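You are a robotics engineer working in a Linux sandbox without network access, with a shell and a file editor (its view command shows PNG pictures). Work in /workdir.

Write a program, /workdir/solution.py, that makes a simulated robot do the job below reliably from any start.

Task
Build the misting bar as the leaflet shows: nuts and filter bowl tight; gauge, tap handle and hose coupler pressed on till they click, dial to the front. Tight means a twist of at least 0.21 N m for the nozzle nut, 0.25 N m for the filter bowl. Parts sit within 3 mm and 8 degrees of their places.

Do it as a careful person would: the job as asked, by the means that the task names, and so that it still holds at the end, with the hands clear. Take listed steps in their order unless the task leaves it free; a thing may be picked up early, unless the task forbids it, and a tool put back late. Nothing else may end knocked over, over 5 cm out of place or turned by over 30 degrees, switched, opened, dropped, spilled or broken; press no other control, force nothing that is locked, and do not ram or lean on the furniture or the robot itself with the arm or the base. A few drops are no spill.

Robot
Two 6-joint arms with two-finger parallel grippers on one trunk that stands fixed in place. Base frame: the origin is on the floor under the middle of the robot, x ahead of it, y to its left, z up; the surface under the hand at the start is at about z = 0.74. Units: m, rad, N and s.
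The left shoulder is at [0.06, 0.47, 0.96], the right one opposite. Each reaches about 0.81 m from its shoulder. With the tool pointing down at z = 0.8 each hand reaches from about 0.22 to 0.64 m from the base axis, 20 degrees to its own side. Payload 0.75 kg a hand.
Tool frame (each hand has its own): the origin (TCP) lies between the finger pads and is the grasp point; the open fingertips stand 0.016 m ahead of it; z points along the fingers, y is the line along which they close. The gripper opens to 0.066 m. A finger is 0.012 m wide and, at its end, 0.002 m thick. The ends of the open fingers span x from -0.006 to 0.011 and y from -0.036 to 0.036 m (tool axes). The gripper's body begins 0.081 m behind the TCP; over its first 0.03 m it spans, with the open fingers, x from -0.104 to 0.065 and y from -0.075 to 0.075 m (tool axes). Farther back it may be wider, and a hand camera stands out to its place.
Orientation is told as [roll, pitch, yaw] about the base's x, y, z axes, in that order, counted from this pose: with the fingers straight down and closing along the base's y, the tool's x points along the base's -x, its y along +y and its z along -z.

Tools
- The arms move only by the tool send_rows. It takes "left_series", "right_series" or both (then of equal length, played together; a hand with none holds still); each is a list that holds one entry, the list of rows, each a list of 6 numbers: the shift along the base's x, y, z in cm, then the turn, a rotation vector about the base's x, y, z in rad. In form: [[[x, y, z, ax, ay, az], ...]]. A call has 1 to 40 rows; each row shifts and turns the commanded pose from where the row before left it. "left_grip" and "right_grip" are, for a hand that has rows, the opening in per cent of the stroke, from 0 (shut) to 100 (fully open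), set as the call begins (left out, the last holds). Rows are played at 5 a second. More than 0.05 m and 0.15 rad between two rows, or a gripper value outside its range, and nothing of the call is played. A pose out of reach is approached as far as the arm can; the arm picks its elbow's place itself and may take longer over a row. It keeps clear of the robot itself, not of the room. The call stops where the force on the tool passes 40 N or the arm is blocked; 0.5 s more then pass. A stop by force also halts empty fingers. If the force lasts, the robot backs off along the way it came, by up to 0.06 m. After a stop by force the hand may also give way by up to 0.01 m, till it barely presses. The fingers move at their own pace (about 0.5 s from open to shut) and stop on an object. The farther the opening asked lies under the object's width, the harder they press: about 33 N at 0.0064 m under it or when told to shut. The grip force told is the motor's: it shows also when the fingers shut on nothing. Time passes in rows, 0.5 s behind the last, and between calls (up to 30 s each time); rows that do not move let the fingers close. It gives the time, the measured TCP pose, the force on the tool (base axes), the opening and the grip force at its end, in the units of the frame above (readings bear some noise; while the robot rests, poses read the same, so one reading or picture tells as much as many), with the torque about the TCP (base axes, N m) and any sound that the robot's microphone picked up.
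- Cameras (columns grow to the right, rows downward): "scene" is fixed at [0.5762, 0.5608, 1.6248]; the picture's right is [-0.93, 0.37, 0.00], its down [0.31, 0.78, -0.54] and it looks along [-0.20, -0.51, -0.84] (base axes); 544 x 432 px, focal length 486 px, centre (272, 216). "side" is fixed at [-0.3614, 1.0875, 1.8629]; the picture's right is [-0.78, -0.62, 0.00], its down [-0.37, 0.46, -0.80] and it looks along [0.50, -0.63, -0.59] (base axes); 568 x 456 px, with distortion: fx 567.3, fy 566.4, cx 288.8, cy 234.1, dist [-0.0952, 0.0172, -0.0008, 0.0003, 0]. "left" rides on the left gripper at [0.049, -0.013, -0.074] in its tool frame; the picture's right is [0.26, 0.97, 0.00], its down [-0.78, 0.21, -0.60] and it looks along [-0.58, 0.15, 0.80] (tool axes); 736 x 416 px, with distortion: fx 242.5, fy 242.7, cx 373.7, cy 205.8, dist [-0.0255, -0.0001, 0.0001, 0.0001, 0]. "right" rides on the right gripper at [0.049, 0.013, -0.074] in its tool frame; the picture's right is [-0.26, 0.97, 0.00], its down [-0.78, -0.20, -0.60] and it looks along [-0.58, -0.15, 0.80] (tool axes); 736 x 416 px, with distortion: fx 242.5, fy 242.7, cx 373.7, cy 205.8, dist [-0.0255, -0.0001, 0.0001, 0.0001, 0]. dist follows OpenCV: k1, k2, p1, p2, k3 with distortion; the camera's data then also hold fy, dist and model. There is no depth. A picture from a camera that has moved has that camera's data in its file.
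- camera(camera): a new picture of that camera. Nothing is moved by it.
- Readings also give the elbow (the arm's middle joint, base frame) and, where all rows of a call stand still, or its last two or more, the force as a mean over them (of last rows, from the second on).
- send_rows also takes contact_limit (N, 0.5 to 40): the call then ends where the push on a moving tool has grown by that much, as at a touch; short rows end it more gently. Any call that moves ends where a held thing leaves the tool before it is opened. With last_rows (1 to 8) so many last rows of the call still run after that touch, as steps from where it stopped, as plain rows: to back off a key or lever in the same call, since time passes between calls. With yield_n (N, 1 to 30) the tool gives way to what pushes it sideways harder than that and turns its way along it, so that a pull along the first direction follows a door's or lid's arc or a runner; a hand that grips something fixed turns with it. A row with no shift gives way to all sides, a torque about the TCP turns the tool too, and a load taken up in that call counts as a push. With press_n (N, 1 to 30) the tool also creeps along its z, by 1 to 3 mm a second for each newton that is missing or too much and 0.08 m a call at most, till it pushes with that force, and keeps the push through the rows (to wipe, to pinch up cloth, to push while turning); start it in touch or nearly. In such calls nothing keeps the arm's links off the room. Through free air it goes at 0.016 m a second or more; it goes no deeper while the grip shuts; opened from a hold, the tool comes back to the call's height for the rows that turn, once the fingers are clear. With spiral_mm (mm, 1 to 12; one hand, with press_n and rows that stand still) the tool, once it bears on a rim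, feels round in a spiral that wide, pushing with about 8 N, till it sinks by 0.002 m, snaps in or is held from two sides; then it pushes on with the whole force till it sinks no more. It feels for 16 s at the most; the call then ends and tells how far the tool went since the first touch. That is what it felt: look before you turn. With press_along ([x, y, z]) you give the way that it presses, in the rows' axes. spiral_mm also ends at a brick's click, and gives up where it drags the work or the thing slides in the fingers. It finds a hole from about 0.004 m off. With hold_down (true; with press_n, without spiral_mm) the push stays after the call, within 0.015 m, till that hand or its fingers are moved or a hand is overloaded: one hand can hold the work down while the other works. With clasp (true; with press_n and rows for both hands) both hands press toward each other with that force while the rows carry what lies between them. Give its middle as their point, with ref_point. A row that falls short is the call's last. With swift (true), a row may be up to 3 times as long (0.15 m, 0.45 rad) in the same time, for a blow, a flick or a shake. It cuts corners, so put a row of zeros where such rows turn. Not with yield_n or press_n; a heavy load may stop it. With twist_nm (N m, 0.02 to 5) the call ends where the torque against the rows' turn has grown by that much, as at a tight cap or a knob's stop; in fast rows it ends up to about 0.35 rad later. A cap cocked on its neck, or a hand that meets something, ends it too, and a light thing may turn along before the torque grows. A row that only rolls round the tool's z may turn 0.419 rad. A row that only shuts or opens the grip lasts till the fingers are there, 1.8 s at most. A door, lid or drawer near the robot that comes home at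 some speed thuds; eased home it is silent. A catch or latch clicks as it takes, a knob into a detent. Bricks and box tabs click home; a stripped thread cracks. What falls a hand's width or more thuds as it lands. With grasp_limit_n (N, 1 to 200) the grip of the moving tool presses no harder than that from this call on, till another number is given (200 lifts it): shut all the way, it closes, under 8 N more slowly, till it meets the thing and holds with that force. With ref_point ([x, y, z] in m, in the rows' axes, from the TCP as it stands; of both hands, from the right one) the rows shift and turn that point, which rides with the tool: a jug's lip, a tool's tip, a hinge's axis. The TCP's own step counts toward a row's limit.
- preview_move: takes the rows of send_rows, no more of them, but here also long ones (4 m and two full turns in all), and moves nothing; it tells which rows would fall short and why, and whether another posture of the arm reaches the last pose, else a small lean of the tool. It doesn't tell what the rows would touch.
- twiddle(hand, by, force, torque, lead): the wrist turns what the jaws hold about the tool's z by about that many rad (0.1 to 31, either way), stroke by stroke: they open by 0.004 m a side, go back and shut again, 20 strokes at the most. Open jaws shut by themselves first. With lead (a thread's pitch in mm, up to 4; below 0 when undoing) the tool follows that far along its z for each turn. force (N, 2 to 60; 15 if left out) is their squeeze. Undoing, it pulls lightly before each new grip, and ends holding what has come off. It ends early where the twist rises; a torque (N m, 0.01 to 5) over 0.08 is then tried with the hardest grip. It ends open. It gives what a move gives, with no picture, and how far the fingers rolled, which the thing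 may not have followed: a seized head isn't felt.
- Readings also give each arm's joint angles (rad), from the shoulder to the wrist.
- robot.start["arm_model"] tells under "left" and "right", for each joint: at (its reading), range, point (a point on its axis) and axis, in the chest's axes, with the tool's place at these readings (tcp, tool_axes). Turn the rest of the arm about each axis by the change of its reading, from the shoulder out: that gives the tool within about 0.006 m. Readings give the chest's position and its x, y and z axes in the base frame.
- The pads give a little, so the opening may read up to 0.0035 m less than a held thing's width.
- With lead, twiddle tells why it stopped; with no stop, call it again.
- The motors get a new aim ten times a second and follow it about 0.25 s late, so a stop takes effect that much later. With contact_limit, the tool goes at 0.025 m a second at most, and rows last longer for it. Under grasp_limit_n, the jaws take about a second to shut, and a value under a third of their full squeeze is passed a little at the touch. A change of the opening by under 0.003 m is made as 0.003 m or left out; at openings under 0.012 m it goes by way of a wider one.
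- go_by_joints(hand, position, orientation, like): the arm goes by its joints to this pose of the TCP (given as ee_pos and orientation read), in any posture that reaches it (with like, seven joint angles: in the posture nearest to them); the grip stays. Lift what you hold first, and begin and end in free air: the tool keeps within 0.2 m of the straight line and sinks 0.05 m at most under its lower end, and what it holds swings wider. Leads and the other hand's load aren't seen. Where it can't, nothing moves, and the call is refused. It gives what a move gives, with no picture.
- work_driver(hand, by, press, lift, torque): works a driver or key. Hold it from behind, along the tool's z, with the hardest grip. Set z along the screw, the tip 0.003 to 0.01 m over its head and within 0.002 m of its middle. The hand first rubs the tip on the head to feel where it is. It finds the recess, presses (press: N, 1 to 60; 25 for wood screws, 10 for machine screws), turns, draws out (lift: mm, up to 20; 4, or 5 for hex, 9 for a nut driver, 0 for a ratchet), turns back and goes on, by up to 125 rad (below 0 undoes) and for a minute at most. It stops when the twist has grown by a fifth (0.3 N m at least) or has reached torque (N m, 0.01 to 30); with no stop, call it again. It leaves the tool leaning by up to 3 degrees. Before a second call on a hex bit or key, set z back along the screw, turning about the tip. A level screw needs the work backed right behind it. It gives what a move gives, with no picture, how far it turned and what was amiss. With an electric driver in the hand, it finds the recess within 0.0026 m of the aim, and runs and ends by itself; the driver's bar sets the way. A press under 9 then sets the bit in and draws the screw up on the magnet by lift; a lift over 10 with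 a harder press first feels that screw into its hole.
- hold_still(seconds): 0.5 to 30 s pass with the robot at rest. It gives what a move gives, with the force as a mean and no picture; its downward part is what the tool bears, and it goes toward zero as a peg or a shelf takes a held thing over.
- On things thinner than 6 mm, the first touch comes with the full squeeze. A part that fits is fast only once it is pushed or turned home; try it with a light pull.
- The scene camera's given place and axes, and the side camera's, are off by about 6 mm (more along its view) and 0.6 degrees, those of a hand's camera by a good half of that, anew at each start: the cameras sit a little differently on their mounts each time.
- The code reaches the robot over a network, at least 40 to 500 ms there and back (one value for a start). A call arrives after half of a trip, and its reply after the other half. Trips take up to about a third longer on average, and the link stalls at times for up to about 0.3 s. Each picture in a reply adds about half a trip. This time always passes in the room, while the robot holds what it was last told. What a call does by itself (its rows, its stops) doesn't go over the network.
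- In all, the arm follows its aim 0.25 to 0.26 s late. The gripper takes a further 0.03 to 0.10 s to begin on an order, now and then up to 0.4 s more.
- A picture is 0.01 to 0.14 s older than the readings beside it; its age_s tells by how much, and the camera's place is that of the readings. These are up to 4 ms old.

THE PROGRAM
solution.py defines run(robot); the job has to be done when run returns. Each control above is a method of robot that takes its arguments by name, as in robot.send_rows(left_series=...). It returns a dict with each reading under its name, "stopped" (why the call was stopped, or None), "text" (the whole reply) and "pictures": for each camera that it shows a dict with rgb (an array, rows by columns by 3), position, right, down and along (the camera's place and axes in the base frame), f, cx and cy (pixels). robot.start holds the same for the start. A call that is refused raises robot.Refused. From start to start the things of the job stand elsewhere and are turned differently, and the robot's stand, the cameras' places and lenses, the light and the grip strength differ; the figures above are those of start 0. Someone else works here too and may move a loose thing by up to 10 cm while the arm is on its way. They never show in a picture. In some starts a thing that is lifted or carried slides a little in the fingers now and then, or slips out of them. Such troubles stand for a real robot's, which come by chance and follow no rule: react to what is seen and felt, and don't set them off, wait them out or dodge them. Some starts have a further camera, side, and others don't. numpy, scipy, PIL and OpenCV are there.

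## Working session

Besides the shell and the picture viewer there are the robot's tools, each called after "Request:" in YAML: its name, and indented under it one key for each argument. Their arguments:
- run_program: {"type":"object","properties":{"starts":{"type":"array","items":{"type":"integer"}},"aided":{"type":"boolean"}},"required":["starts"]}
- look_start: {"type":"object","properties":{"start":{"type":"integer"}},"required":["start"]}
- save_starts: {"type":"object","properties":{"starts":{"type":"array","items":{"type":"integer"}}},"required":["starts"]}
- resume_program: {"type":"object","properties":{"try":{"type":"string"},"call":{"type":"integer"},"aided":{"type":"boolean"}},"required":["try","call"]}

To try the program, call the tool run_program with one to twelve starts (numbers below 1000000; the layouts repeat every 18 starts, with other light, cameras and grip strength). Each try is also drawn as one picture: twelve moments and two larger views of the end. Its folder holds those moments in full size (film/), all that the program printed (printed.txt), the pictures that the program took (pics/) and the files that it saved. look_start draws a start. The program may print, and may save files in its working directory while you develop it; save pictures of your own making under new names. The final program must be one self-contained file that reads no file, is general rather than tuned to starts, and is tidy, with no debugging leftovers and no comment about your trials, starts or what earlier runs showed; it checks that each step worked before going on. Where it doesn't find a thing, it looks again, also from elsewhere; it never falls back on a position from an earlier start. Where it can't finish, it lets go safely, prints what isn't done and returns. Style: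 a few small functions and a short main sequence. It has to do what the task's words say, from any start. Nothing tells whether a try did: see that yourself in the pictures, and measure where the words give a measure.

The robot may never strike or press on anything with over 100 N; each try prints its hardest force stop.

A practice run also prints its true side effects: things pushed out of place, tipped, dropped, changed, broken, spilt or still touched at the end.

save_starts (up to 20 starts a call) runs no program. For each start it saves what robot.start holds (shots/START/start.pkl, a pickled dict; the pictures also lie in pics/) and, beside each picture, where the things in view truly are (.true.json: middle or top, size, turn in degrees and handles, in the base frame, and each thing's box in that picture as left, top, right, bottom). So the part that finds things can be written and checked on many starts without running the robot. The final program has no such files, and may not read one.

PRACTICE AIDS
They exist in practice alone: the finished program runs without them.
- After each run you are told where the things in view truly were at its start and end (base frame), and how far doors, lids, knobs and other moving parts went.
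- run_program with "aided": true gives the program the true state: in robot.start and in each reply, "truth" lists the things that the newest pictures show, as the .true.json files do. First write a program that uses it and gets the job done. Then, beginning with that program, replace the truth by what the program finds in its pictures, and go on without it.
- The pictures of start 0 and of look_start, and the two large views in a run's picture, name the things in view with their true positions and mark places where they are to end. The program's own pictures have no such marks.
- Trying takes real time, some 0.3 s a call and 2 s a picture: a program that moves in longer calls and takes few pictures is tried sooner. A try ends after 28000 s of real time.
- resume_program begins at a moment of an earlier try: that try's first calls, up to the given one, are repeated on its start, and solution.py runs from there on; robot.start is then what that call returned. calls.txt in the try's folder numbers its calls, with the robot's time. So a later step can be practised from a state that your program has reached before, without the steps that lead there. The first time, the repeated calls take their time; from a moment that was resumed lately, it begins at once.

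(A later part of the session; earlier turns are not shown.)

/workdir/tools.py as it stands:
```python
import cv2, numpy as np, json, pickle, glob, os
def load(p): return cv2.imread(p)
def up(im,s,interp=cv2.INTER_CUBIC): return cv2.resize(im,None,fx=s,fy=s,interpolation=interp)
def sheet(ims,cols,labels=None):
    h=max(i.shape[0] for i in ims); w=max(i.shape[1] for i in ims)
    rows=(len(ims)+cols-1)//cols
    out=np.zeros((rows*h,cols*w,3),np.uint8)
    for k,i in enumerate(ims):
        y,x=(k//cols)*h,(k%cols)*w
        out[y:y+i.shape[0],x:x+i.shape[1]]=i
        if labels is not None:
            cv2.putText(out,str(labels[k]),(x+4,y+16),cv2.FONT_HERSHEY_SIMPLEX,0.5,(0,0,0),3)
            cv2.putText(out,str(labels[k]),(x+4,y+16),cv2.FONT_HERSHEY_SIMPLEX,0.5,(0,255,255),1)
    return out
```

View /workdir/tmp/a.png

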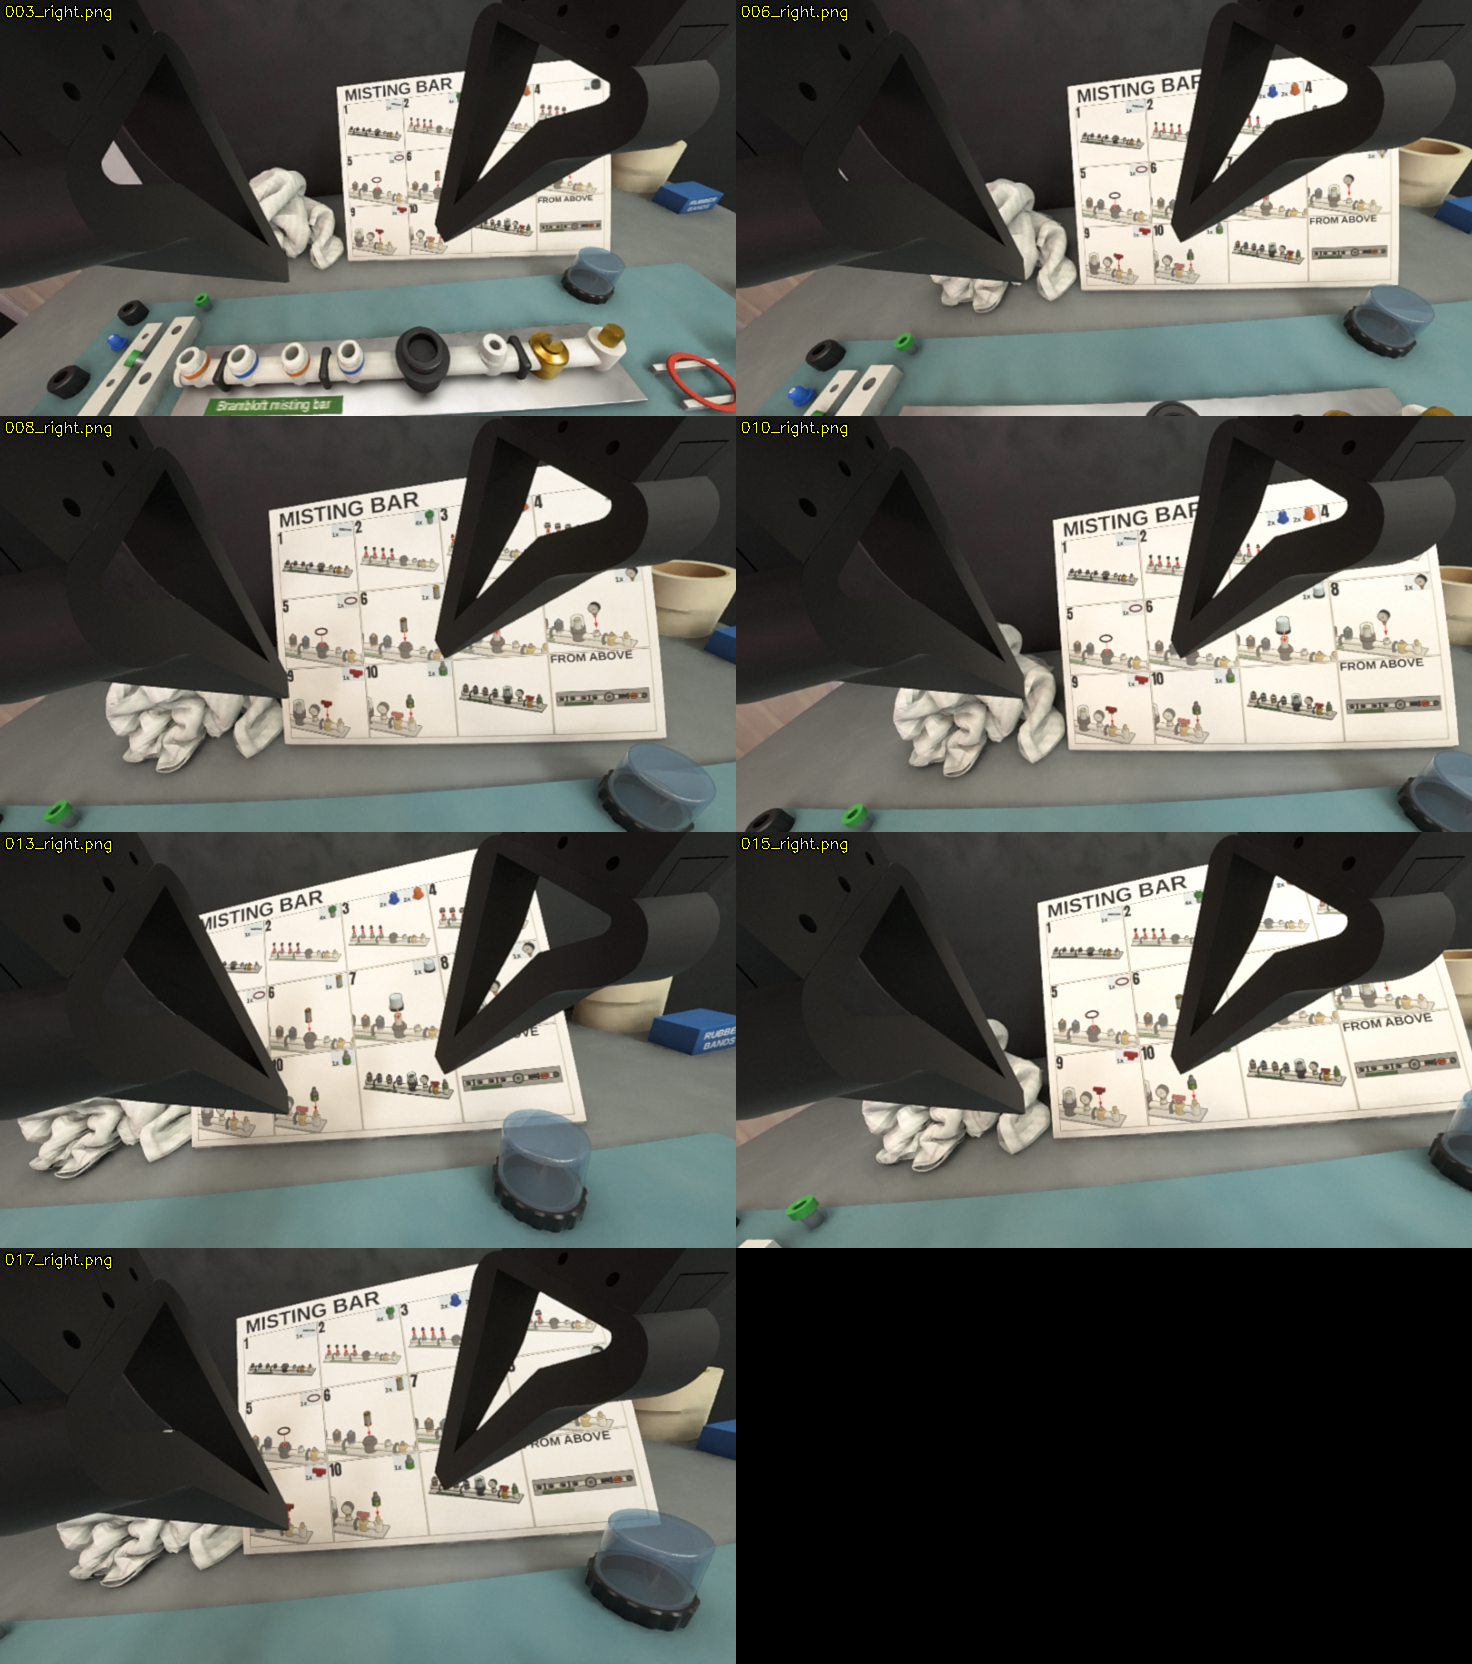

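```bash
cd /workdir; python3 -c "
from tools import *
fs=sorted(glob.glob('runs/002_start0/pics/0[2-4]*.png'))
ims=[cv2.rotate(load(f),cv2.ROTATE_180) for f in fs]
cv2.imwrite('tmp/a.png',sheet(ims,2,[f[-13:] for f in fs]))
"
```

```text
(no output)
```

View /workdir/tmp/a.png

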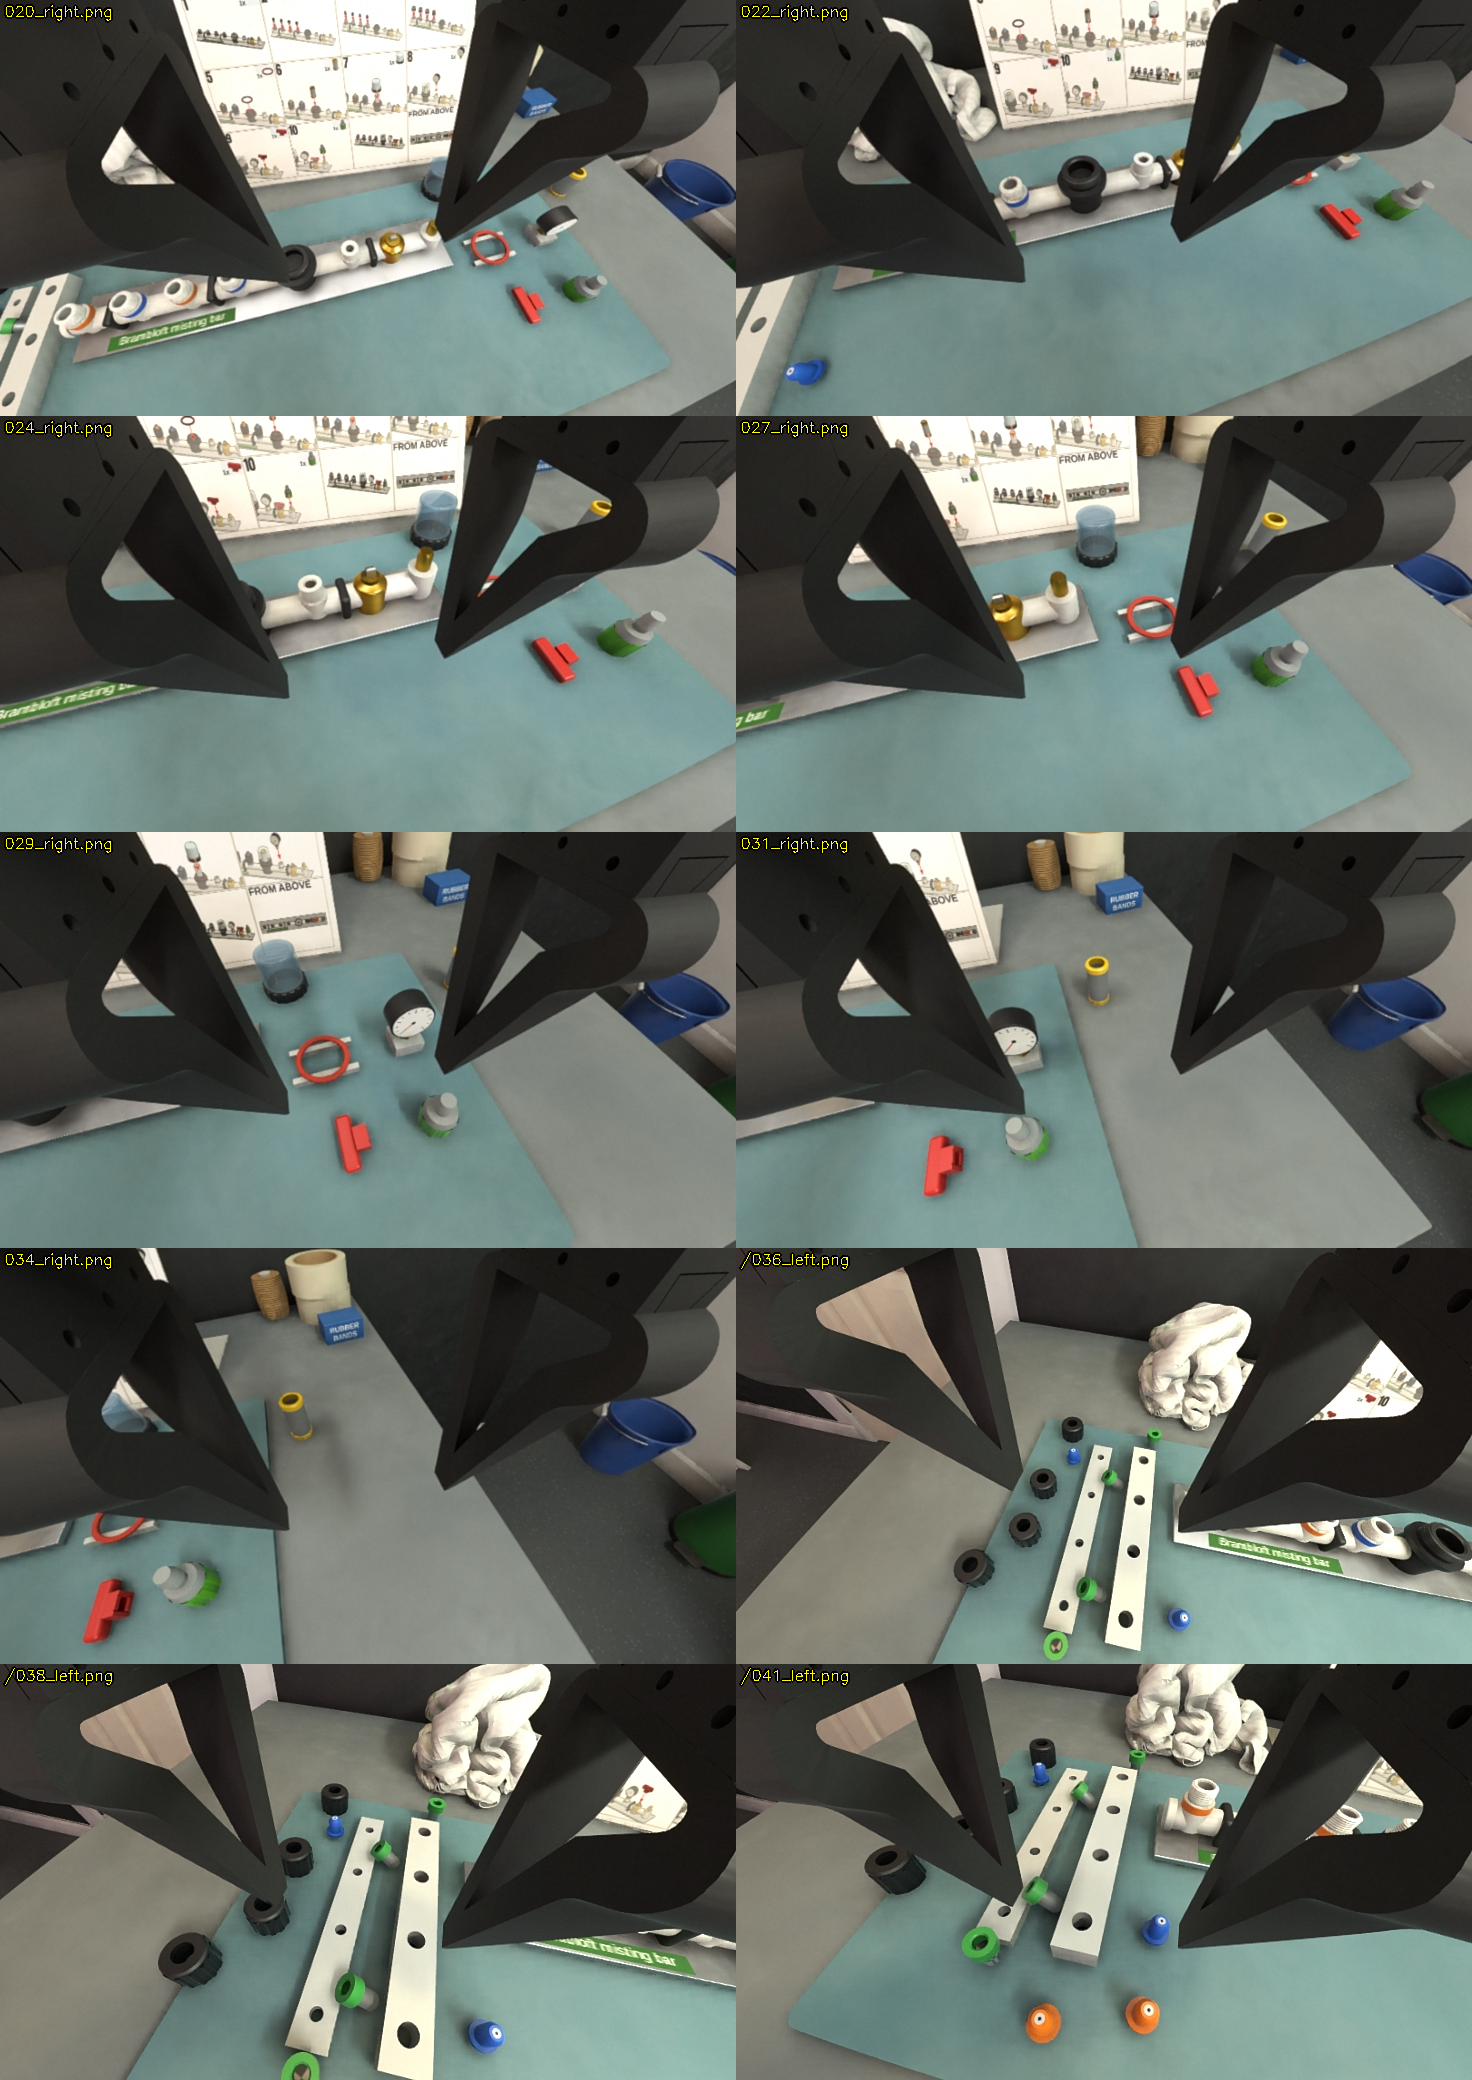

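View /workdir/runs/002_start0/film.png

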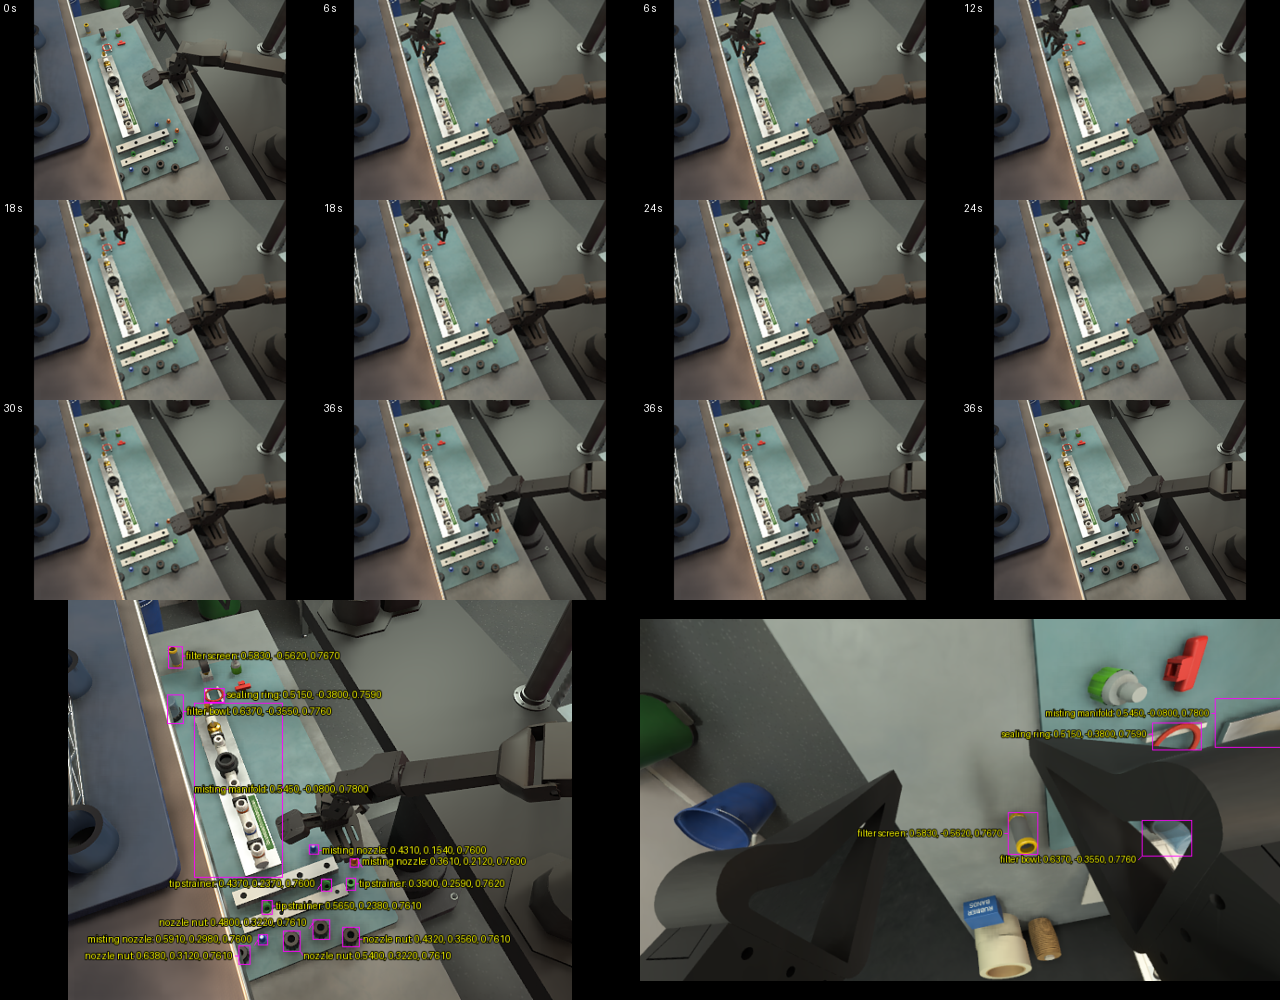

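```bash
cd /workdir; pip list 2>/dev/null | head -50; which gcc g++ cc clang; lscpu | head -20; df -h /workdir
```

```text
Filesystem      Size  Used Avail Use% Mounted on
/dev/vda        252G  1.5G   80G   2% /which: no gcc in (/usr/local/sbin:/usr/local/bin:/usr/sbin:/usr/bin:/sbin:/bin)
which: no g++ in (/usr/local/sbin:/usr/local/bin:/usr/sbin:/usr/bin:/sbin:/bin)
which: no cc in (/usr/local/sbin:/usr/local/bin:/usr/sbin:/usr/bin:/sbin:/bin)
which: no clang in (/usr/local/sbin:/usr/local/bin:/usr/sbin:/usr/bin:/sbin:/bin)
bash: lscpu: command not found
```

```bash
cd /workdir; mkdir -p dev; mv tools.py dev/; cat > dev/kin.py <<'E'
import numpy as np
from scipy.spatial.transform import Rotation as Rot
R0=np.diag([-1.,1,-1])
def ori(rpy): return Rot.from_euler('xyz',rpy).as_matrix()@R0
def Rx(a): c,s=np.cos(a),np.sin(a); return np.array([[1,0,0],[0,c,-s],[0,s,c]])
def Ry(a): c,s=np.cos(a),np.sin(a); return np.array([[c,0,s],[0,1,0],[-s,0,c]])
def Rz(a): c,s=np.cos(a),np.sin(a); return np.array([[c,-s,0],[s,c,0],[0,0,1]])
def rv(w): return Rot.from_rotvec(w).as_matrix()
def lg(R): return Rot.from_matrix(R).as_rotvec()
def T(R=np.eye(3),p=(0,0,0)):
    M=np.eye(4); M[:3,:3]=R; M[:3,3]=p; return M
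def inv(M): return T(M[:3,:3].T,-M[:3,:3].T@M[:3,3])
SIDE={'left':1,'right':-1}
L1=np.array([0.06,0,0.3]); L2=0.3; L3=0.2
def canon(h,q7):
    q=np.array(q7,float)[[0,1,3,4,5,6]]; s=-SIDE[h]
    return q*np.array([s,1,1,s,1,s])
def fk(h,q,full=False):
    S=np.array([0.06,0.47*SIDE[h],0.96])
    A=Rz(q[0]); B=A@Ry(q[1]); E=S+B@L1; C=B@Ry(q[2]); W=E+C[:,2]*L2
    D=C@Rz(q[3]); F=D@Ry(q[4]); G=F@Rz(q[5]); P=W+G[:,2]*L3
    if full: return T(G,P),np.array([S,S,E,W,W,W]),np.array([[0,0,1],A[:,1],B[:,1],C[:,2],D[:,1],F[:,2]])
    return T(G,P)
def jac(h,q):
    M,P,A=fk(h,q,True)
    return np.vstack([np.cross(A,M[:3,3]-P).T,A.T])
def ik(h,M):
    S=np.array([0.06,0.47*SIDE[h],0.96])
    w=M[:3,3]-M[:3,2]*L3-S
    a=np.linalg.norm(L1); d=np.linalg.norm(w); off=np.arctan2(L1[0],L1[2])
    c=(d*d-a*a-L2*L2)/(2*a*L2)
    if c>1: return None
    e=np.arccos(c)
    q0=np.arctan2(w[1],w[0]); q1=np.arctan2(np.hypot(w[0],w[1]),w[2])-np.arctan2(L2*np.sin(e),a+L2*np.cos(e))-off
    q2=e+off
    Rw=(Rz(q0)@Ry(q1+q2)).T@M[:3,:3]
    return np.array([q0,q1,q2,np.arctan2(Rw[1,2],Rw[0,2]),np.arccos(np.clip(Rw[2,2],-1,1)),np.arctan2(Rw[2,1],-Rw[2,0])])
def reach(h,M):
    return np.linalg.norm(M[:3,3]-M[:3,2]*L3-np.array([0.06,0.47*SIDE[h],0.96]))
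def pose(r,h): return T(ori(r[h+'_orientation']),r[h+'_ee_pos'])
def campose(p): return T(np.array([p['right'],p['down'],p['along']]).T,p['position'])
E
python3 -c "
import sys; sys.path.insert(0,'dev')
from kin import *
import pickle
np.set_printoptions(precision=4,suppress=True,linewidth=150)
for i in range(0,18,2):
    s=pickle.load(open(f'shots/{i}/start.pkl','rb'))
    for h in SIDE:
        q=canon(h,s[h+'_joint angles']); M=fk(h,q); P=pose(s,h)
        X=inv(P)@campose(s['pictures'][h])
        p=s['pictures'][h]
        print(i,h,(M[:3,3]-P[:3,3])*1000,lg(M[:3,:3]@P[:3,:3].T),ik(h,P)-q, X[:3,3],lg(X[:3,:3]),p['f'],p['fy'],p['cx'],p['cy'],p['dist'][0],p['rgb'].shape)
"
```

```text
0 left [ 0.1463 -0.7371 -0.1976] [-0.0006 -0.0004 -0.0007] [ 0.001  -0.0016  0.0016  0.0002  0.0007  0.0002] [ 0.0485 -0.013  -0.0736] [-0.5452 -0.4195  1.2627] 242.5 242.7 373.7 205.8 -0.0255 (416, 736, 3)
0 right [ 0.1202  0.5877 -0.0695] [-0.0001 -0.0004  0.0019] [-0.0008 -0.0018  0.0024  0.0004 -0.0004  0.0011] [ 0.0496  0.0129 -0.0741] [-0.4484 -0.584   1.7581] 242.5 242.7 373.7 205.8 -0.0255 (416, 736, 3)
2 left [-0.2641 -0.0277 -0.1102] [0.0002 0.0026 0.0009] [-0.0004 -0.0007  0.0006  0.0019 -0.0017  0.0006] [ 0.0486 -0.0127 -0.0738] [-0.5434 -0.4179  1.2632] 242.5 242.7 373.7 205.8 -0.0255 (416, 736, 3)
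2 right [ 0.2258 -0.0793 -0.9872] [-0.0016  0.0026 -0.0001] [ 0.0009 -0.0026  0.0007 -0.0011 -0.001   0.0009] [ 0.0476  0.0133 -0.0745] [-0.4478 -0.5822  1.7588] 242.5 242.7 373.7 205.8 -0.0255 (416, 736, 3)
4 left [ 0.5351 -0.2794 -0.4159] [-0.0021  0.0003  0.0001] [-0.0014 -0.0013  0.0002  0.0018  0.0022 -0.0014] [ 0.0487 -0.0127 -0.0734] [-0.5449 -0.4194  1.2647] 242.5 242.7 373.7 205.8 -0.0255 (416, 736, 3)
4 right [-0.1685  0.5226 -0.2959] [-0.0004  0.0008  0.0027] [-0.0007 -0.002   0.002  -0.0005 -0.0008  0.0019] [ 0.0481  0.0136 -0.0745] [-0.4501 -0.5797  1.7596] 242.5 242.7 373.7 205.8 -0.0255 (416, 736, 3)
6 left [ 0.808  -0.1691  0.0458] [-0.0007 -0.0002  0.    ] [-0.0008 -0.0024  0.0033  0.0005 -0.0005 -0.0008] [ 0.0484 -0.0129 -0.0735] [-0.5427 -0.4191  1.2653] 242.5 242.7 373.7 205.8 -0.0255 (416, 736, 3)
6 right [ 0.3809  0.0933 -0.3916] [ 0.0014 -0.0008 -0.0001] [ 0.0006  0.0001 -0.0015 -0.0001  0.003   0.0005] [ 0.0484  0.0118 -0.0742] [-0.449  -0.584   1.7613] 242.5 242.7 373.7 205.8 -0.0255 (416, 736, 3)
8 left [ 0.7632 -0.1942 -0.2829] [ 0.0002  0.0013 -0.001 ] [-0.001  -0.0032  0.0028  0.0005 -0.0007 -0.002 ] [ 0.0485 -0.0128 -0.0734] [-0.5431 -0.4178  1.2658] 242.5 242.7 373.7 205.8 -0.0255 (416, 736, 3)
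8 right [-0.1731  0.5582 -1.0331] [-0.0007  0.002   0.0004] [-0.0003 -0.0025  0.0006 -0.0015  0.0004 -0.0002] [ 0.0493  0.0122 -0.0745] [-0.4479 -0.5827  1.7603] 242.5 242.7 373.7 205.8 -0.0255 (416, 736, 3)
10 left [-0.2054 -0.4062 -0.3477] [ 0.0011  0.0002 -0.002 ] [ 0.0013 -0.0013  0.0006 -0.0005 -0.0002 -0.0006] [ 0.049  -0.0128 -0.0734] [-0.5469 -0.4189  1.2645] 242.5 242.7 373.7 205.8 -0.0255 (416, 736, 3)
10 right [ 0.1906  0.3187 -0.1691] [ 0.0005  0.0007 -0.0003] [ 0.0003 -0.0014  0.0016 -0.0009 -0.0002  0.0001] [ 0.0478  0.0124 -0.0742] [-0.4495 -0.5825  1.7608] 242.5 242.7 373.7 205.8 -0.0255 (416, 736, 3)
12 left [ 0.3315 -0.4557  0.0362] [-0.0002 -0.0011  0.0001] [ 0.0005 -0.0014  0.002  -0.0008  0.0002  0.0005] [ 0.0486 -0.0132 -0.0737] [-0.5443 -0.4171  1.2629] 242.5 242.7 373.7 205.8 -0.0255 (416, 736, 3)
12 right [ 0.419   0.1334 -0.0824] [ 0.0006  0.0006 -0.0001] [ 0.001  -0.0011  0.0014 -0.0008 -0.      0.0008] [ 0.0487  0.0122 -0.0744] [-0.4464 -0.5804  1.7577] 242.5 242.7 373.7 205.8 -0.0255 (416, 736, 3)
14 left [ 0.3752 -0.1735 -0.6742] [0.0008 0.0012 0.0011] [-0.0006 -0.0023  0.0011  0.0004 -0.0002  0.0004] [ 0.0484 -0.0131 -0.0737] [-0.5447 -0.4183  1.2642] 242.5 242.7 373.7 205.8 -0.0255 (416, 736, 3)
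14 right [-0.019   0.6759 -0.0863] [ 0.0017 -0.0004  0.0009] [-0.0007 -0.0007  0.0006 -0.0007  0.0016  0.0002] [ 0.0479  0.0129 -0.0744] [-0.4495 -0.582   1.7609] 242.5 242.7 373.7 205.8 -0.0255 (416, 736, 3)
16 left [ 0.1249 -0.2944 -0.6851] [-0.0002  0.0009  0.0011] [-0.0002 -0.0011 -0.0009  0.0008  0.0015  0.001 ] [ 0.0488 -0.0131 -0.0733] [-0.5436 -0.4189  1.2627] 242.5 242.7 373.7 205.8 -0.0255 (416, 736, 3)
16 right [0.4139 0.5958 0.2176] [ 0.0017 -0.0004  0.0019] [ 0.0002 -0.0016  0.0034 -0.0006 -0.0002  0.0022] [ 0.0479  0.0122 -0.0745] [-0.4473 -0.5824  1.7588] 242.5 242.7 373.7 205.8 -0.0255 (416, 736, 3)
```

```bash
cd /workdir; cat > dev/rig.py <<'E'
"""Development harness: logging wrapper and plain moves."""
import pickle, numpy as np, time
from kin import *
np.set_printoptions(precision=4,suppress=True,linewidth=170)
def strip(r):
    r=dict(r); r['pictures']={c:{k:v for k,v in p.items() if k!='rgb'} for c,p in r.get('pictures',{}).items()}; return r
class Logged:
    def __init__(s,robot):
        s._r=robot; s.start=robot.start; s.Refused=robot.Refused; s._f=open('log.pkl','wb'); s.n=0
        s._put('start',{},robot.start)
    def _put(s,name,kw,r): pickle.dump((name,kw,strip(r)),s._f); s._f.flush()
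    def __getattr__(s,name):
        f=getattr(s._r,name)
        def g(**kw):
            r=f(**kw); s.n+=1; s._put(name,kw,r); return r
        return g
def readlog(d):
    import glob
    out=[]; f=open(d+'/log.pkl','rb')
    while True:
        try: out.append(pickle.load(f))
        except Exception: break
    files={c:sorted(glob.glob(d+f'/pics/*_{c}.png'),key=lambda p:int(p.split('/')[-1].split('_')[0])) for c in('left','right','scene','side')}
    for n,kw,r in out:
        for c,p in r['pictures'].items(): p['file']=files[c].pop(0) if files[c] else None
    return out
class Plain:
    def __init__(s,robot):
        s.r=robot; s.cmd={h:pose(robot.start,h) for h in SIDE}; s.last=robot.start
    def rows(s,h,M,step=0.03,turn=0.12):
        d=M[:3,3]-s.cmd[h][:3,3]; w=lg(M[:3,:3]@s.cmd[h][:3,:3].T)
        n=max(1,int(np.ceil(max(np.linalg.norm(d)/step,np.linalg.norm(w)/turn))))
        return [list(d/n*100)+list(w/n)]*n
    def move(s,h,M,step=0.03,turn=0.12,rest=0,grip=None,**k):
        rows=s.rows(h,M,step,turn)+[[0]*6]*rest
        if grip is not None: k[h+'_grip']=grip
        for i in range(0,len(rows),40):
            r=s.r.send_rows(**{h+'_series':[rows[i:i+40]]},**k)
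        s.cmd[h]=M; s.last=r
        return r
    def pic(s,h): return s.r.camera(camera=h)['pictures'][h]
def tool(p,yaw=0,tilt=0,roll=0):
    return T(Rz(yaw)@Ry(-tilt)@Rx(roll)@R0,p)
E
cat > solution.py <<'E'
import sys; sys.path.insert(0,'/workdir/dev')
from rig import *
def run(robot):
    robot=Logged(robot); A=Plain(robot)
    m=[t for t in robot.start['truth'] if t['name']=='misting manifold'][0]['centre']
    rng=np.random.default_rng(int(m[0]*1000+m[1]*100))
    park={'left':tool([0.3,0.5,1.0]),'right':tool([0.3,-0.5,1.0])}
    A.move('right',park['right'])
    for h in SIDE:
        s=SIDE[h]
        ys=np.linspace(0.40,-0.05,34)*s
        for y in ys:
            for k in range(1000):
                yaw=rng.uniform(-1.5,1.5); tilt=rng.uniform(-0.2,0.7)
                aim=np.array([m[0]+rng.uniform(-0.1,0.05)*(abs(y)>0.24),m[1]+y,0.78])
                M=tool([0,0,0],yaw,tilt)
                d=M[:3,:3]@np.array([-0.35,0,0.93])
                M[:3,3]=aim-d*rng.uniform(0.13,0.24)-M[:3,:3]@[0.049,0,-0.074]
                if M[2,3]<0.86 or reach(h,M)>0.595 or reach(h,M)<0.27: continue
                q=ik(h,M)
                if abs(q[5])>2.6 or abs(q[3])>1.2 or q[4]<0.4 or M[0,3]>m[0]+0.04: continue
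                break
            else: continue
            r=A.move(h,M,rest=1); A.pic(h)
            E=inv(M)@pose(r,h)
            print(h,M[:3,3],round(yaw,2),round(tilt,2),r['stopped'],(pose(r,h)-M)[:3,3]*1000,canon(h,r[h+'_joint angles'])-q,r[h+'_contact_force'])
        M=A.cmd[h].copy(); M[2,3]+=0.03; A.move(h,M)
        A.move(h,park[h])
E
```

```text
(no output)
```

Request:
run_program:
  starts: [4,7]
  aided: true

```text
start 4: the program ran to its end; ended at 208 s after 141 calls; force stops 0; side effects: none; picture: runs/003_start4/film.png
truly, at the start (base frame, m): misting manifold middle [0.445, -0.03, 0.78], turned -90.0 degrees; tip strainer middle [0.31, 0.409, 0.762], turned 147.0 degrees; misting nozzle middle [0.269, 0.406, 0.76], turned 122.0 degrees; tip strainer middle [0.296, 0.283, 0.762], turned -10.0 degrees; misting nozzle middle [0.276, 0.359, 0.76], turned 93.0 degrees; tip strainer middle [0.296, 0.33, 0.762], turned -10.0 degrees; misting nozzle middle [0.535, 0.313, 0.76], turned -36.0 degrees; tip strainer middle [0.329, 0.223, 0.762], turned 79.0 degrees; misting nozzle middle [0.536, 0.203, 0.76], turned -18.0 degrees; sealing ring middle [0.415, -0.33, 0.759], turned -90.0 degrees; filter screen middle [0.454, -0.396, 0.775], turned -80.0 degrees; nozzle nut middle [0.273, 0.212, 0.761], turned 58.0 degrees; nozzle nut middle [0.38, 0.372, 0.761], turned -90.0 degrees; nozzle nut middle [0.44, 0.372, 0.761], turned -90.0 degrees; nozzle nut middle [0.5, 0.372, 0.761], turned -90.0 degrees; filter bowl middle [0.318, -0.261, 0.776], turned -177.0 degrees
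truly, at the end (base frame, m): misting manifold middle [0.445, -0.03, 0.78], turned -90.0 degrees; tip strainer middle [0.31, 0.409, 0.762], turned 147.0 degrees; misting nozzle middle [0.269, 0.406, 0.76], turned 122.0 degrees; tip strainer middle [0.296, 0.283, 0.762], turned -10.0 degrees; misting nozzle middle [0.276, 0.359, 0.76], turned 93.0 degrees; tip strainer middle [0.296, 0.33, 0.762], turned -10.0 degrees; misting nozzle middle [0.535, 0.313, 0.76], turned -36.0 degrees; tip strainer middle [0.329, 0.223, 0.762], turned 79.0 degrees; misting nozzle middle [0.536, 0.203, 0.76], turned -18.0 degrees; sealing ring middle [0.415, -0.33, 0.759], turned -90.0 degrees; filter screen middle [0.454, -0.396, 0.775], turned -80.0 degrees; nozzle nut middle [0.273, 0.212, 0.761], turned 58.0 degrees; nozzle nut middle [0.38, 0.372, 0.761], turned -90.0 degrees; nozzle nut middle [0.44, 0.372, 0.761], turned -90.0 degrees; nozzle nut middle [0.5, 0.372, 0.761], turned -90.0 degrees; filter bowl middle [0.318, -0.261, 0.776], turned -177.0 degrees
 -3.0907  2.7305] [ 0.0055 -0.0128  0.0213 -0.0123 -0.0023  0.0025] [-2.0, -2.5, 0.9]
right [ 0.4392 -0.1759  0.9301] -1.31 -0.08 None [ -2.471   -1.3711 -13.4732] [ 0.0092  0.0268  0.0009 -0.0187  0.0032  0.0144] [0.5, 0.4, -1.4]
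right [ 0.4425 -0.1785  0.881 ] -1.18 -0.1 None [-1.1673  0.3754  4.0363] [ 0.0115 -0.0091  0.0015 -0.0221  0.0002  0.0231] [-0.2, 0.8, 1.1]
right [ 0.4297 -0.2188  0.8895] 1.26 0.24 None [-2.1261 -0.5162 -5.9867] [-0.0088  0.0224 -0.0121  0.0247  0.0253 -0.0199] [4.2, 2.0, -0.7]
right [ 0.3731 -0.0676  0.8756] -0.89 0.65 None [-1.0978 -2.9684  1.1766] [ 0.004  -0.0061  0.0188 -0.0153  0.0005 -0.0026] [-2.2, -5.2, -0.4]
right [ 0.4442 -0.1439  0.9009] 0.27 -0.19 None [-3.3088 -2.9407  0.3054] [-0.0048 -0.0171  0.0321  0.0109 -0.0137 -0.0005] [-4.6, -3.4, -0.7]
right [ 0.4365 -0.1307  0.9118] 0.09 -0.15 None [ -1.6487  -1.7529 -10.3272] [-0.0025  0.0145  0.0122  0.0056 -0.0096 -0.0071] [4.4, 4.8, -1.0]
right [ 0.4292 -0.0662  0.9001] -1.27 0.2 None [-2.7222  0.3202  0.0834] [ 0.0092  0.006  -0.007  -0.0129  0.0134  0.001 ] [-4.4, -5.3, -0.7]
right [ 0.3729 -0.0733  0.8607] -0.39 0.59 None [-3.9347 -3.7774 -9.451 ] [ 0.0041  0.0102  0.0205 -0.0078 -0.01    0.0115] [2.5, 4.3, -1.5]
right [ 0.4415 -0.0618  0.8731] -1.44 0.13 None [-2.1266 -2.1083  1.0222] [ 0.0094  0.0017 -0.0009 -0.0249  0.016   0.0052] [-4.6, -6.0, -0.1]
right [ 0.386  -0.0906  0.91  ] 0.25 0.22 None [-1.9835  0.3456 -9.8036] [ 0.0012  0.0213 -0.0001  0.0067 -0.0027  0.0015] [3.0, 4.0, -0.9]
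right [ 0.4284 -0.0663  0.9034] 0.26 -0.06 None [-1.3988  0.2595 -0.7329] [-0.0001 -0.002   0.007   0.0051 -0.0053  0.0058] [-4.9, -5.3, -1.1]
right [ 0.419  -0.0784  0.8717] 0.86 0.25 None [ -4.0271  -1.4747 -10.3961] [-0.0054  0.0197 -0.0006  0.0268  0.0095 -0.0174] [3.7, 3.6, -0.9]
right [ 0.4408 -0.0773  0.8797] 1.47 0.23 None [-4.5588 -0.0198  0.346 ] [-0.0014  0.0067 -0.0115  0.0204  0.0286 -0.0063] [-4.2, -2.7, -0.7]
right [ 0.4309 -0.1169  0.89  ] 1.43 0.5 None [-0.7095 -0.9529 -9.0183] [-0.0086  0.035  -0.0259  0.0117  0.0423 -0.0054] [3.9, 2.7, -0.2]
right [ 0.3998 -0.0001  0.8849] -0.16 0.23 None [-1.8308 -1.3952 -1.5561] [ 0.0023 -0.0081  0.0241 -0.0011 -0.0136  0.0025] [-3.6, -5.8, -0.3]
right [ 0.3982 -0.0233  0.9143] 0.57 0.17 None [ -1.9388   1.8955 -13.8971] [-0.0008  0.0324 -0.0114  0.0141 -0.0001 -0.0038] [2.6, 2.7, -0.8]
right [ 0.3871 -0.0394  0.8662] 0.8 0.57 None [-2.245  -1.8662 -9.7257] [-0.0075  0.0189 -0.0047  0.0583  0.0074 -0.053 ] [2.6, 3.2, -0.7]

start 7: the program ran to its end; ended at 213 s after 141 calls; force stops 0; side effects: none; picture: runs/003_start7/film.png
truly, at the start (base frame, m): misting manifold middle [0.495, 0.02, 0.78], turned -90.0 degrees; tip strainer middle [0.48, 0.401, 0.762], turned -153.0 degrees; misting nozzle middle [0.321, 0.253, 0.76], turned -92.0 degrees; tip strainer middle [0.321, 0.458, 0.762], turned 46.0 degrees; misting nozzle middle [0.49, 0.362, 0.764], turned -90.0 degrees; tip strainer middle [0.312, 0.314, 0.762], turned -33.0 degrees; misting nozzle middle [0.533, 0.391, 0.76], turned -148.0 degrees; tip strainer middle [0.599, 0.311, 0.762], turned -69.0 degrees; misting nozzle middle [0.6, 0.364, 0.76], turned -5.0 degrees; sealing ring middle [0.465, -0.28, 0.759], turned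 -90.0 degrees; filter screen middle [0.473, -0.414, 0.775], turned -78.0 degrees; nozzle nut middle [0.374, 0.391, 0.761], turned 56.0 degrees; nozzle nut middle [0.43, 0.422, 0.761], turned -90.0 degrees; nozzle nut middle [0.364, 0.444, 0.761], turned -5.0 degrees; nozzle nut middle [0.554, 0.447, 0.761], turned 77.0 degrees; filter bowl middle [0.555, -0.28, 0.776], turned -90.0 degrees
truly, at the end (base frame, m): misting manifold middle [0.495, 0.02, 0.78], turned -90.0 degrees; tip strainer middle [0.48, 0.401, 0.762], turned -153.0 degrees; misting nozzle middle [0.321, 0.253, 0.76], turned -92.0 degrees; tip strainer middle [0.321, 0.458, 0.762], turned 46.0 degrees; misting nozzle middle [0.49, 0.362, 0.764], turned -90.0 degrees; tip strainer middle [0.312, 0.314, 0.762], turned -33.0 degrees; misting nozzle middle [0.533, 0.391, 0.76], turned -148.0 degrees; tip strainer middle [0.599, 0.311, 0.762], turned -69.0 degrees; misting nozzle middle [0.6, 0.364, 0.76], turned -5.0 degrees; sealing ring middle [0.465, -0.28, 0.759], turned -90.0 degrees; filter screen middle [0.473, -0.414, 0.775], turned -78.0 degrees; nozzle nut middle [0.374, 0.391, 0.761], turned 56.0 degrees; nozzle nut middle [0.43, 0.422, 0.761], turned -90.0 degrees; nozzle nut middle [0.364, 0.444, 0.761], turned -5.0 degrees; nozzle nut middle [0.554, 0.447, 0.761], turned 77.0 degrees; filter bowl middle [0.555, -0.28, 0.776], turned -90.0 degrees
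1.0873 -1.9562 -3.599 ] [-0.0107  0.0087 -0.0016  0.0231 -0.0109 -0.0294] [2.2, 2.1, -1.6]
right [ 0.4908 -0.1597  0.8732] 1.22 -0.02 None [ 0.5875 -2.017   1.8924] [-0.0139  0.0137 -0.0292  0.0269  0.0356 -0.0196] [-4.3, -3.4, -0.5]
right [ 0.4668 -0.1101  0.9245] -0.71 0.03 None [ 1.9189 -4.4093 -6.51  ] [-0.0028  0.0064  0.0143 -0.0142 -0.0081 -0.0067] [-1.8, -2.2, -1.8]
right [ 0.4543 -0.0876  0.8942] -0.68 0.23 None [ 1.8498 -1.9725  4.9279] [-0.0012 -0.0082  0.0031 -0.01   -0.0002 -0.0088] [0.8, 0.6, 2.0]
right [ 0.4758 -0.1503  0.9232] 1.15 0.09 None [-1.2252 -3.3976 -8.2487] [-0.0137  0.019  -0.0047  0.0276  0.0158 -0.0179] [-2.1, -1.2, -1.1]
right [ 0.478  -0.0907  0.8623] -0.17 0.08 None [-0.7176 -4.2747  0.3545] [-0.0046 -0.0204  0.0377  0.0013 -0.0232 -0.0118] [-4.4, -3.9, 0.1]
right [ 0.43   -0.0881  0.9001] 0.12 0.28 None [  0.4285  -2.2636 -11.507 ] [-0.0062  0.0194  0.0045  0.0076 -0.0102 -0.003 ] [4.2, 3.8, -0.6]
right [ 0.44   -0.1079  0.8931] 0.65 0.34 None [ 0.8831 -2.6161 -9.4655] [-0.0118  0.0208 -0.0048  0.0242  0.0032 -0.0242] [3.4, 3.1, -0.3]
right [ 0.4847 -0.0619  0.8674] 0.73 0.02 None [-2.3452 -2.1223 -0.3431] [-0.0067 -0.0253  0.0528  0.0178 -0.0286 -0.0092] [-4.7, -4.5, 0.2]
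right [ 0.4758 -0.0718  0.8792] 1.04 0.19 None [ -0.7966  -3.8668 -12.7857] [-0.0133  0.0279 -0.0098  0.028   0.0174 -0.018 ] [4.6, 4.3, -1.3]
right [ 0.4686 -0.1141  0.8987] 1.28 0.43 None [ -1.3053  -1.3298 -10.927 ] [-0.0084  0.0316 -0.0171  0.0206  0.029  -0.016 ] [4.0, 1.8, -0.2]
right [ 0.4823 -0.0348  0.8622] 1.07 0.18 None [-1.2182 -2.8886 -2.2453] [-0.0089 -0.0004  0.0105  0.0246  0.0033 -0.0152] [-3.8, -5.7, 0.5]
right [ 0.4004 -0.0189  0.8874] 0.22 0.51 None [  2.767   -2.4082 -11.9086] [-0.0093  0.0165  0.0108  0.0035 -0.0285 -0.0119] [2.5, 3.6, -1.5]
right [ 0.424  -0.0263  0.871 ] 0.53 0.54 None [  0.4296  -4.2066 -13.2507] [-0.0117  0.0181  0.0099  0.0243 -0.0164 -0.0283] [2.3, 4.1, -1.3]
right [0.3945 0.0385 0.888 ] -0.09 0.53 None [ 0.2959 -3.8665 -4.8702] [-0.0025 -0.0182  0.0563 -0.0098 -0.0395  0.0111] [-2.0, -4.8, 0.0]
right [0.4294 0.0387 0.8693] 0.06 0.45 None [ 3.1052 -6.6616 -3.5918] [-0.0093 -0.0216  0.0569 -0.0062 -0.0384  0.0049] [-1.7, -2.2, 0.0]
right [ 0.4714 -0.0147  0.9115] 1.25 0.29 None [-0.6296 -2.0986 -2.2046] [-0.0101  0.0102 -0.0124  0.0223  0.0199 -0.0102] [-5.3, -5.0, -0.7]
right [ 0.4513 -0.0253  0.8712] 1.14 0.64 None [ -1.3764  -2.5554 -15.5439] [-0.0117  0.0365 -0.016   0.0389  0.0314 -0.0381] [3.0, 2.9, -1.0]
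```

```bash
cd /workdir; cat > dev/show.py <<'E'
import sys; sys.path.insert(0,'/workdir/dev')
from tools import *
def show(fs,cols=3,scale=1.0,out='/workdir/tmp/a.png'):
    ims=[load(f) for f in fs]
    ims=[cv2.rotate(i,cv2.ROTATE_180) if ('left' in f or 'right' in f) else i for i,f in zip(ims,fs)]
    if scale!=1: ims=[cv2.resize(i,None,fx=scale,fy=scale,interpolation=cv2.INTER_AREA if scale<1 else cv2.INTER_CUBIC) for i in ims]
    cv2.imwrite(out,sheet(ims,cols,[os.path.basename(f)[:-4] for f in fs]))
E
python3 -c "
import sys; sys.path.insert(0,'dev')
from show import *
fs=sorted(glob.glob('runs/003_start4/pics/*t.png'))[2:]
print(len(fs))
show(fs[::3],4,0.6)
"
```

```text
68
```

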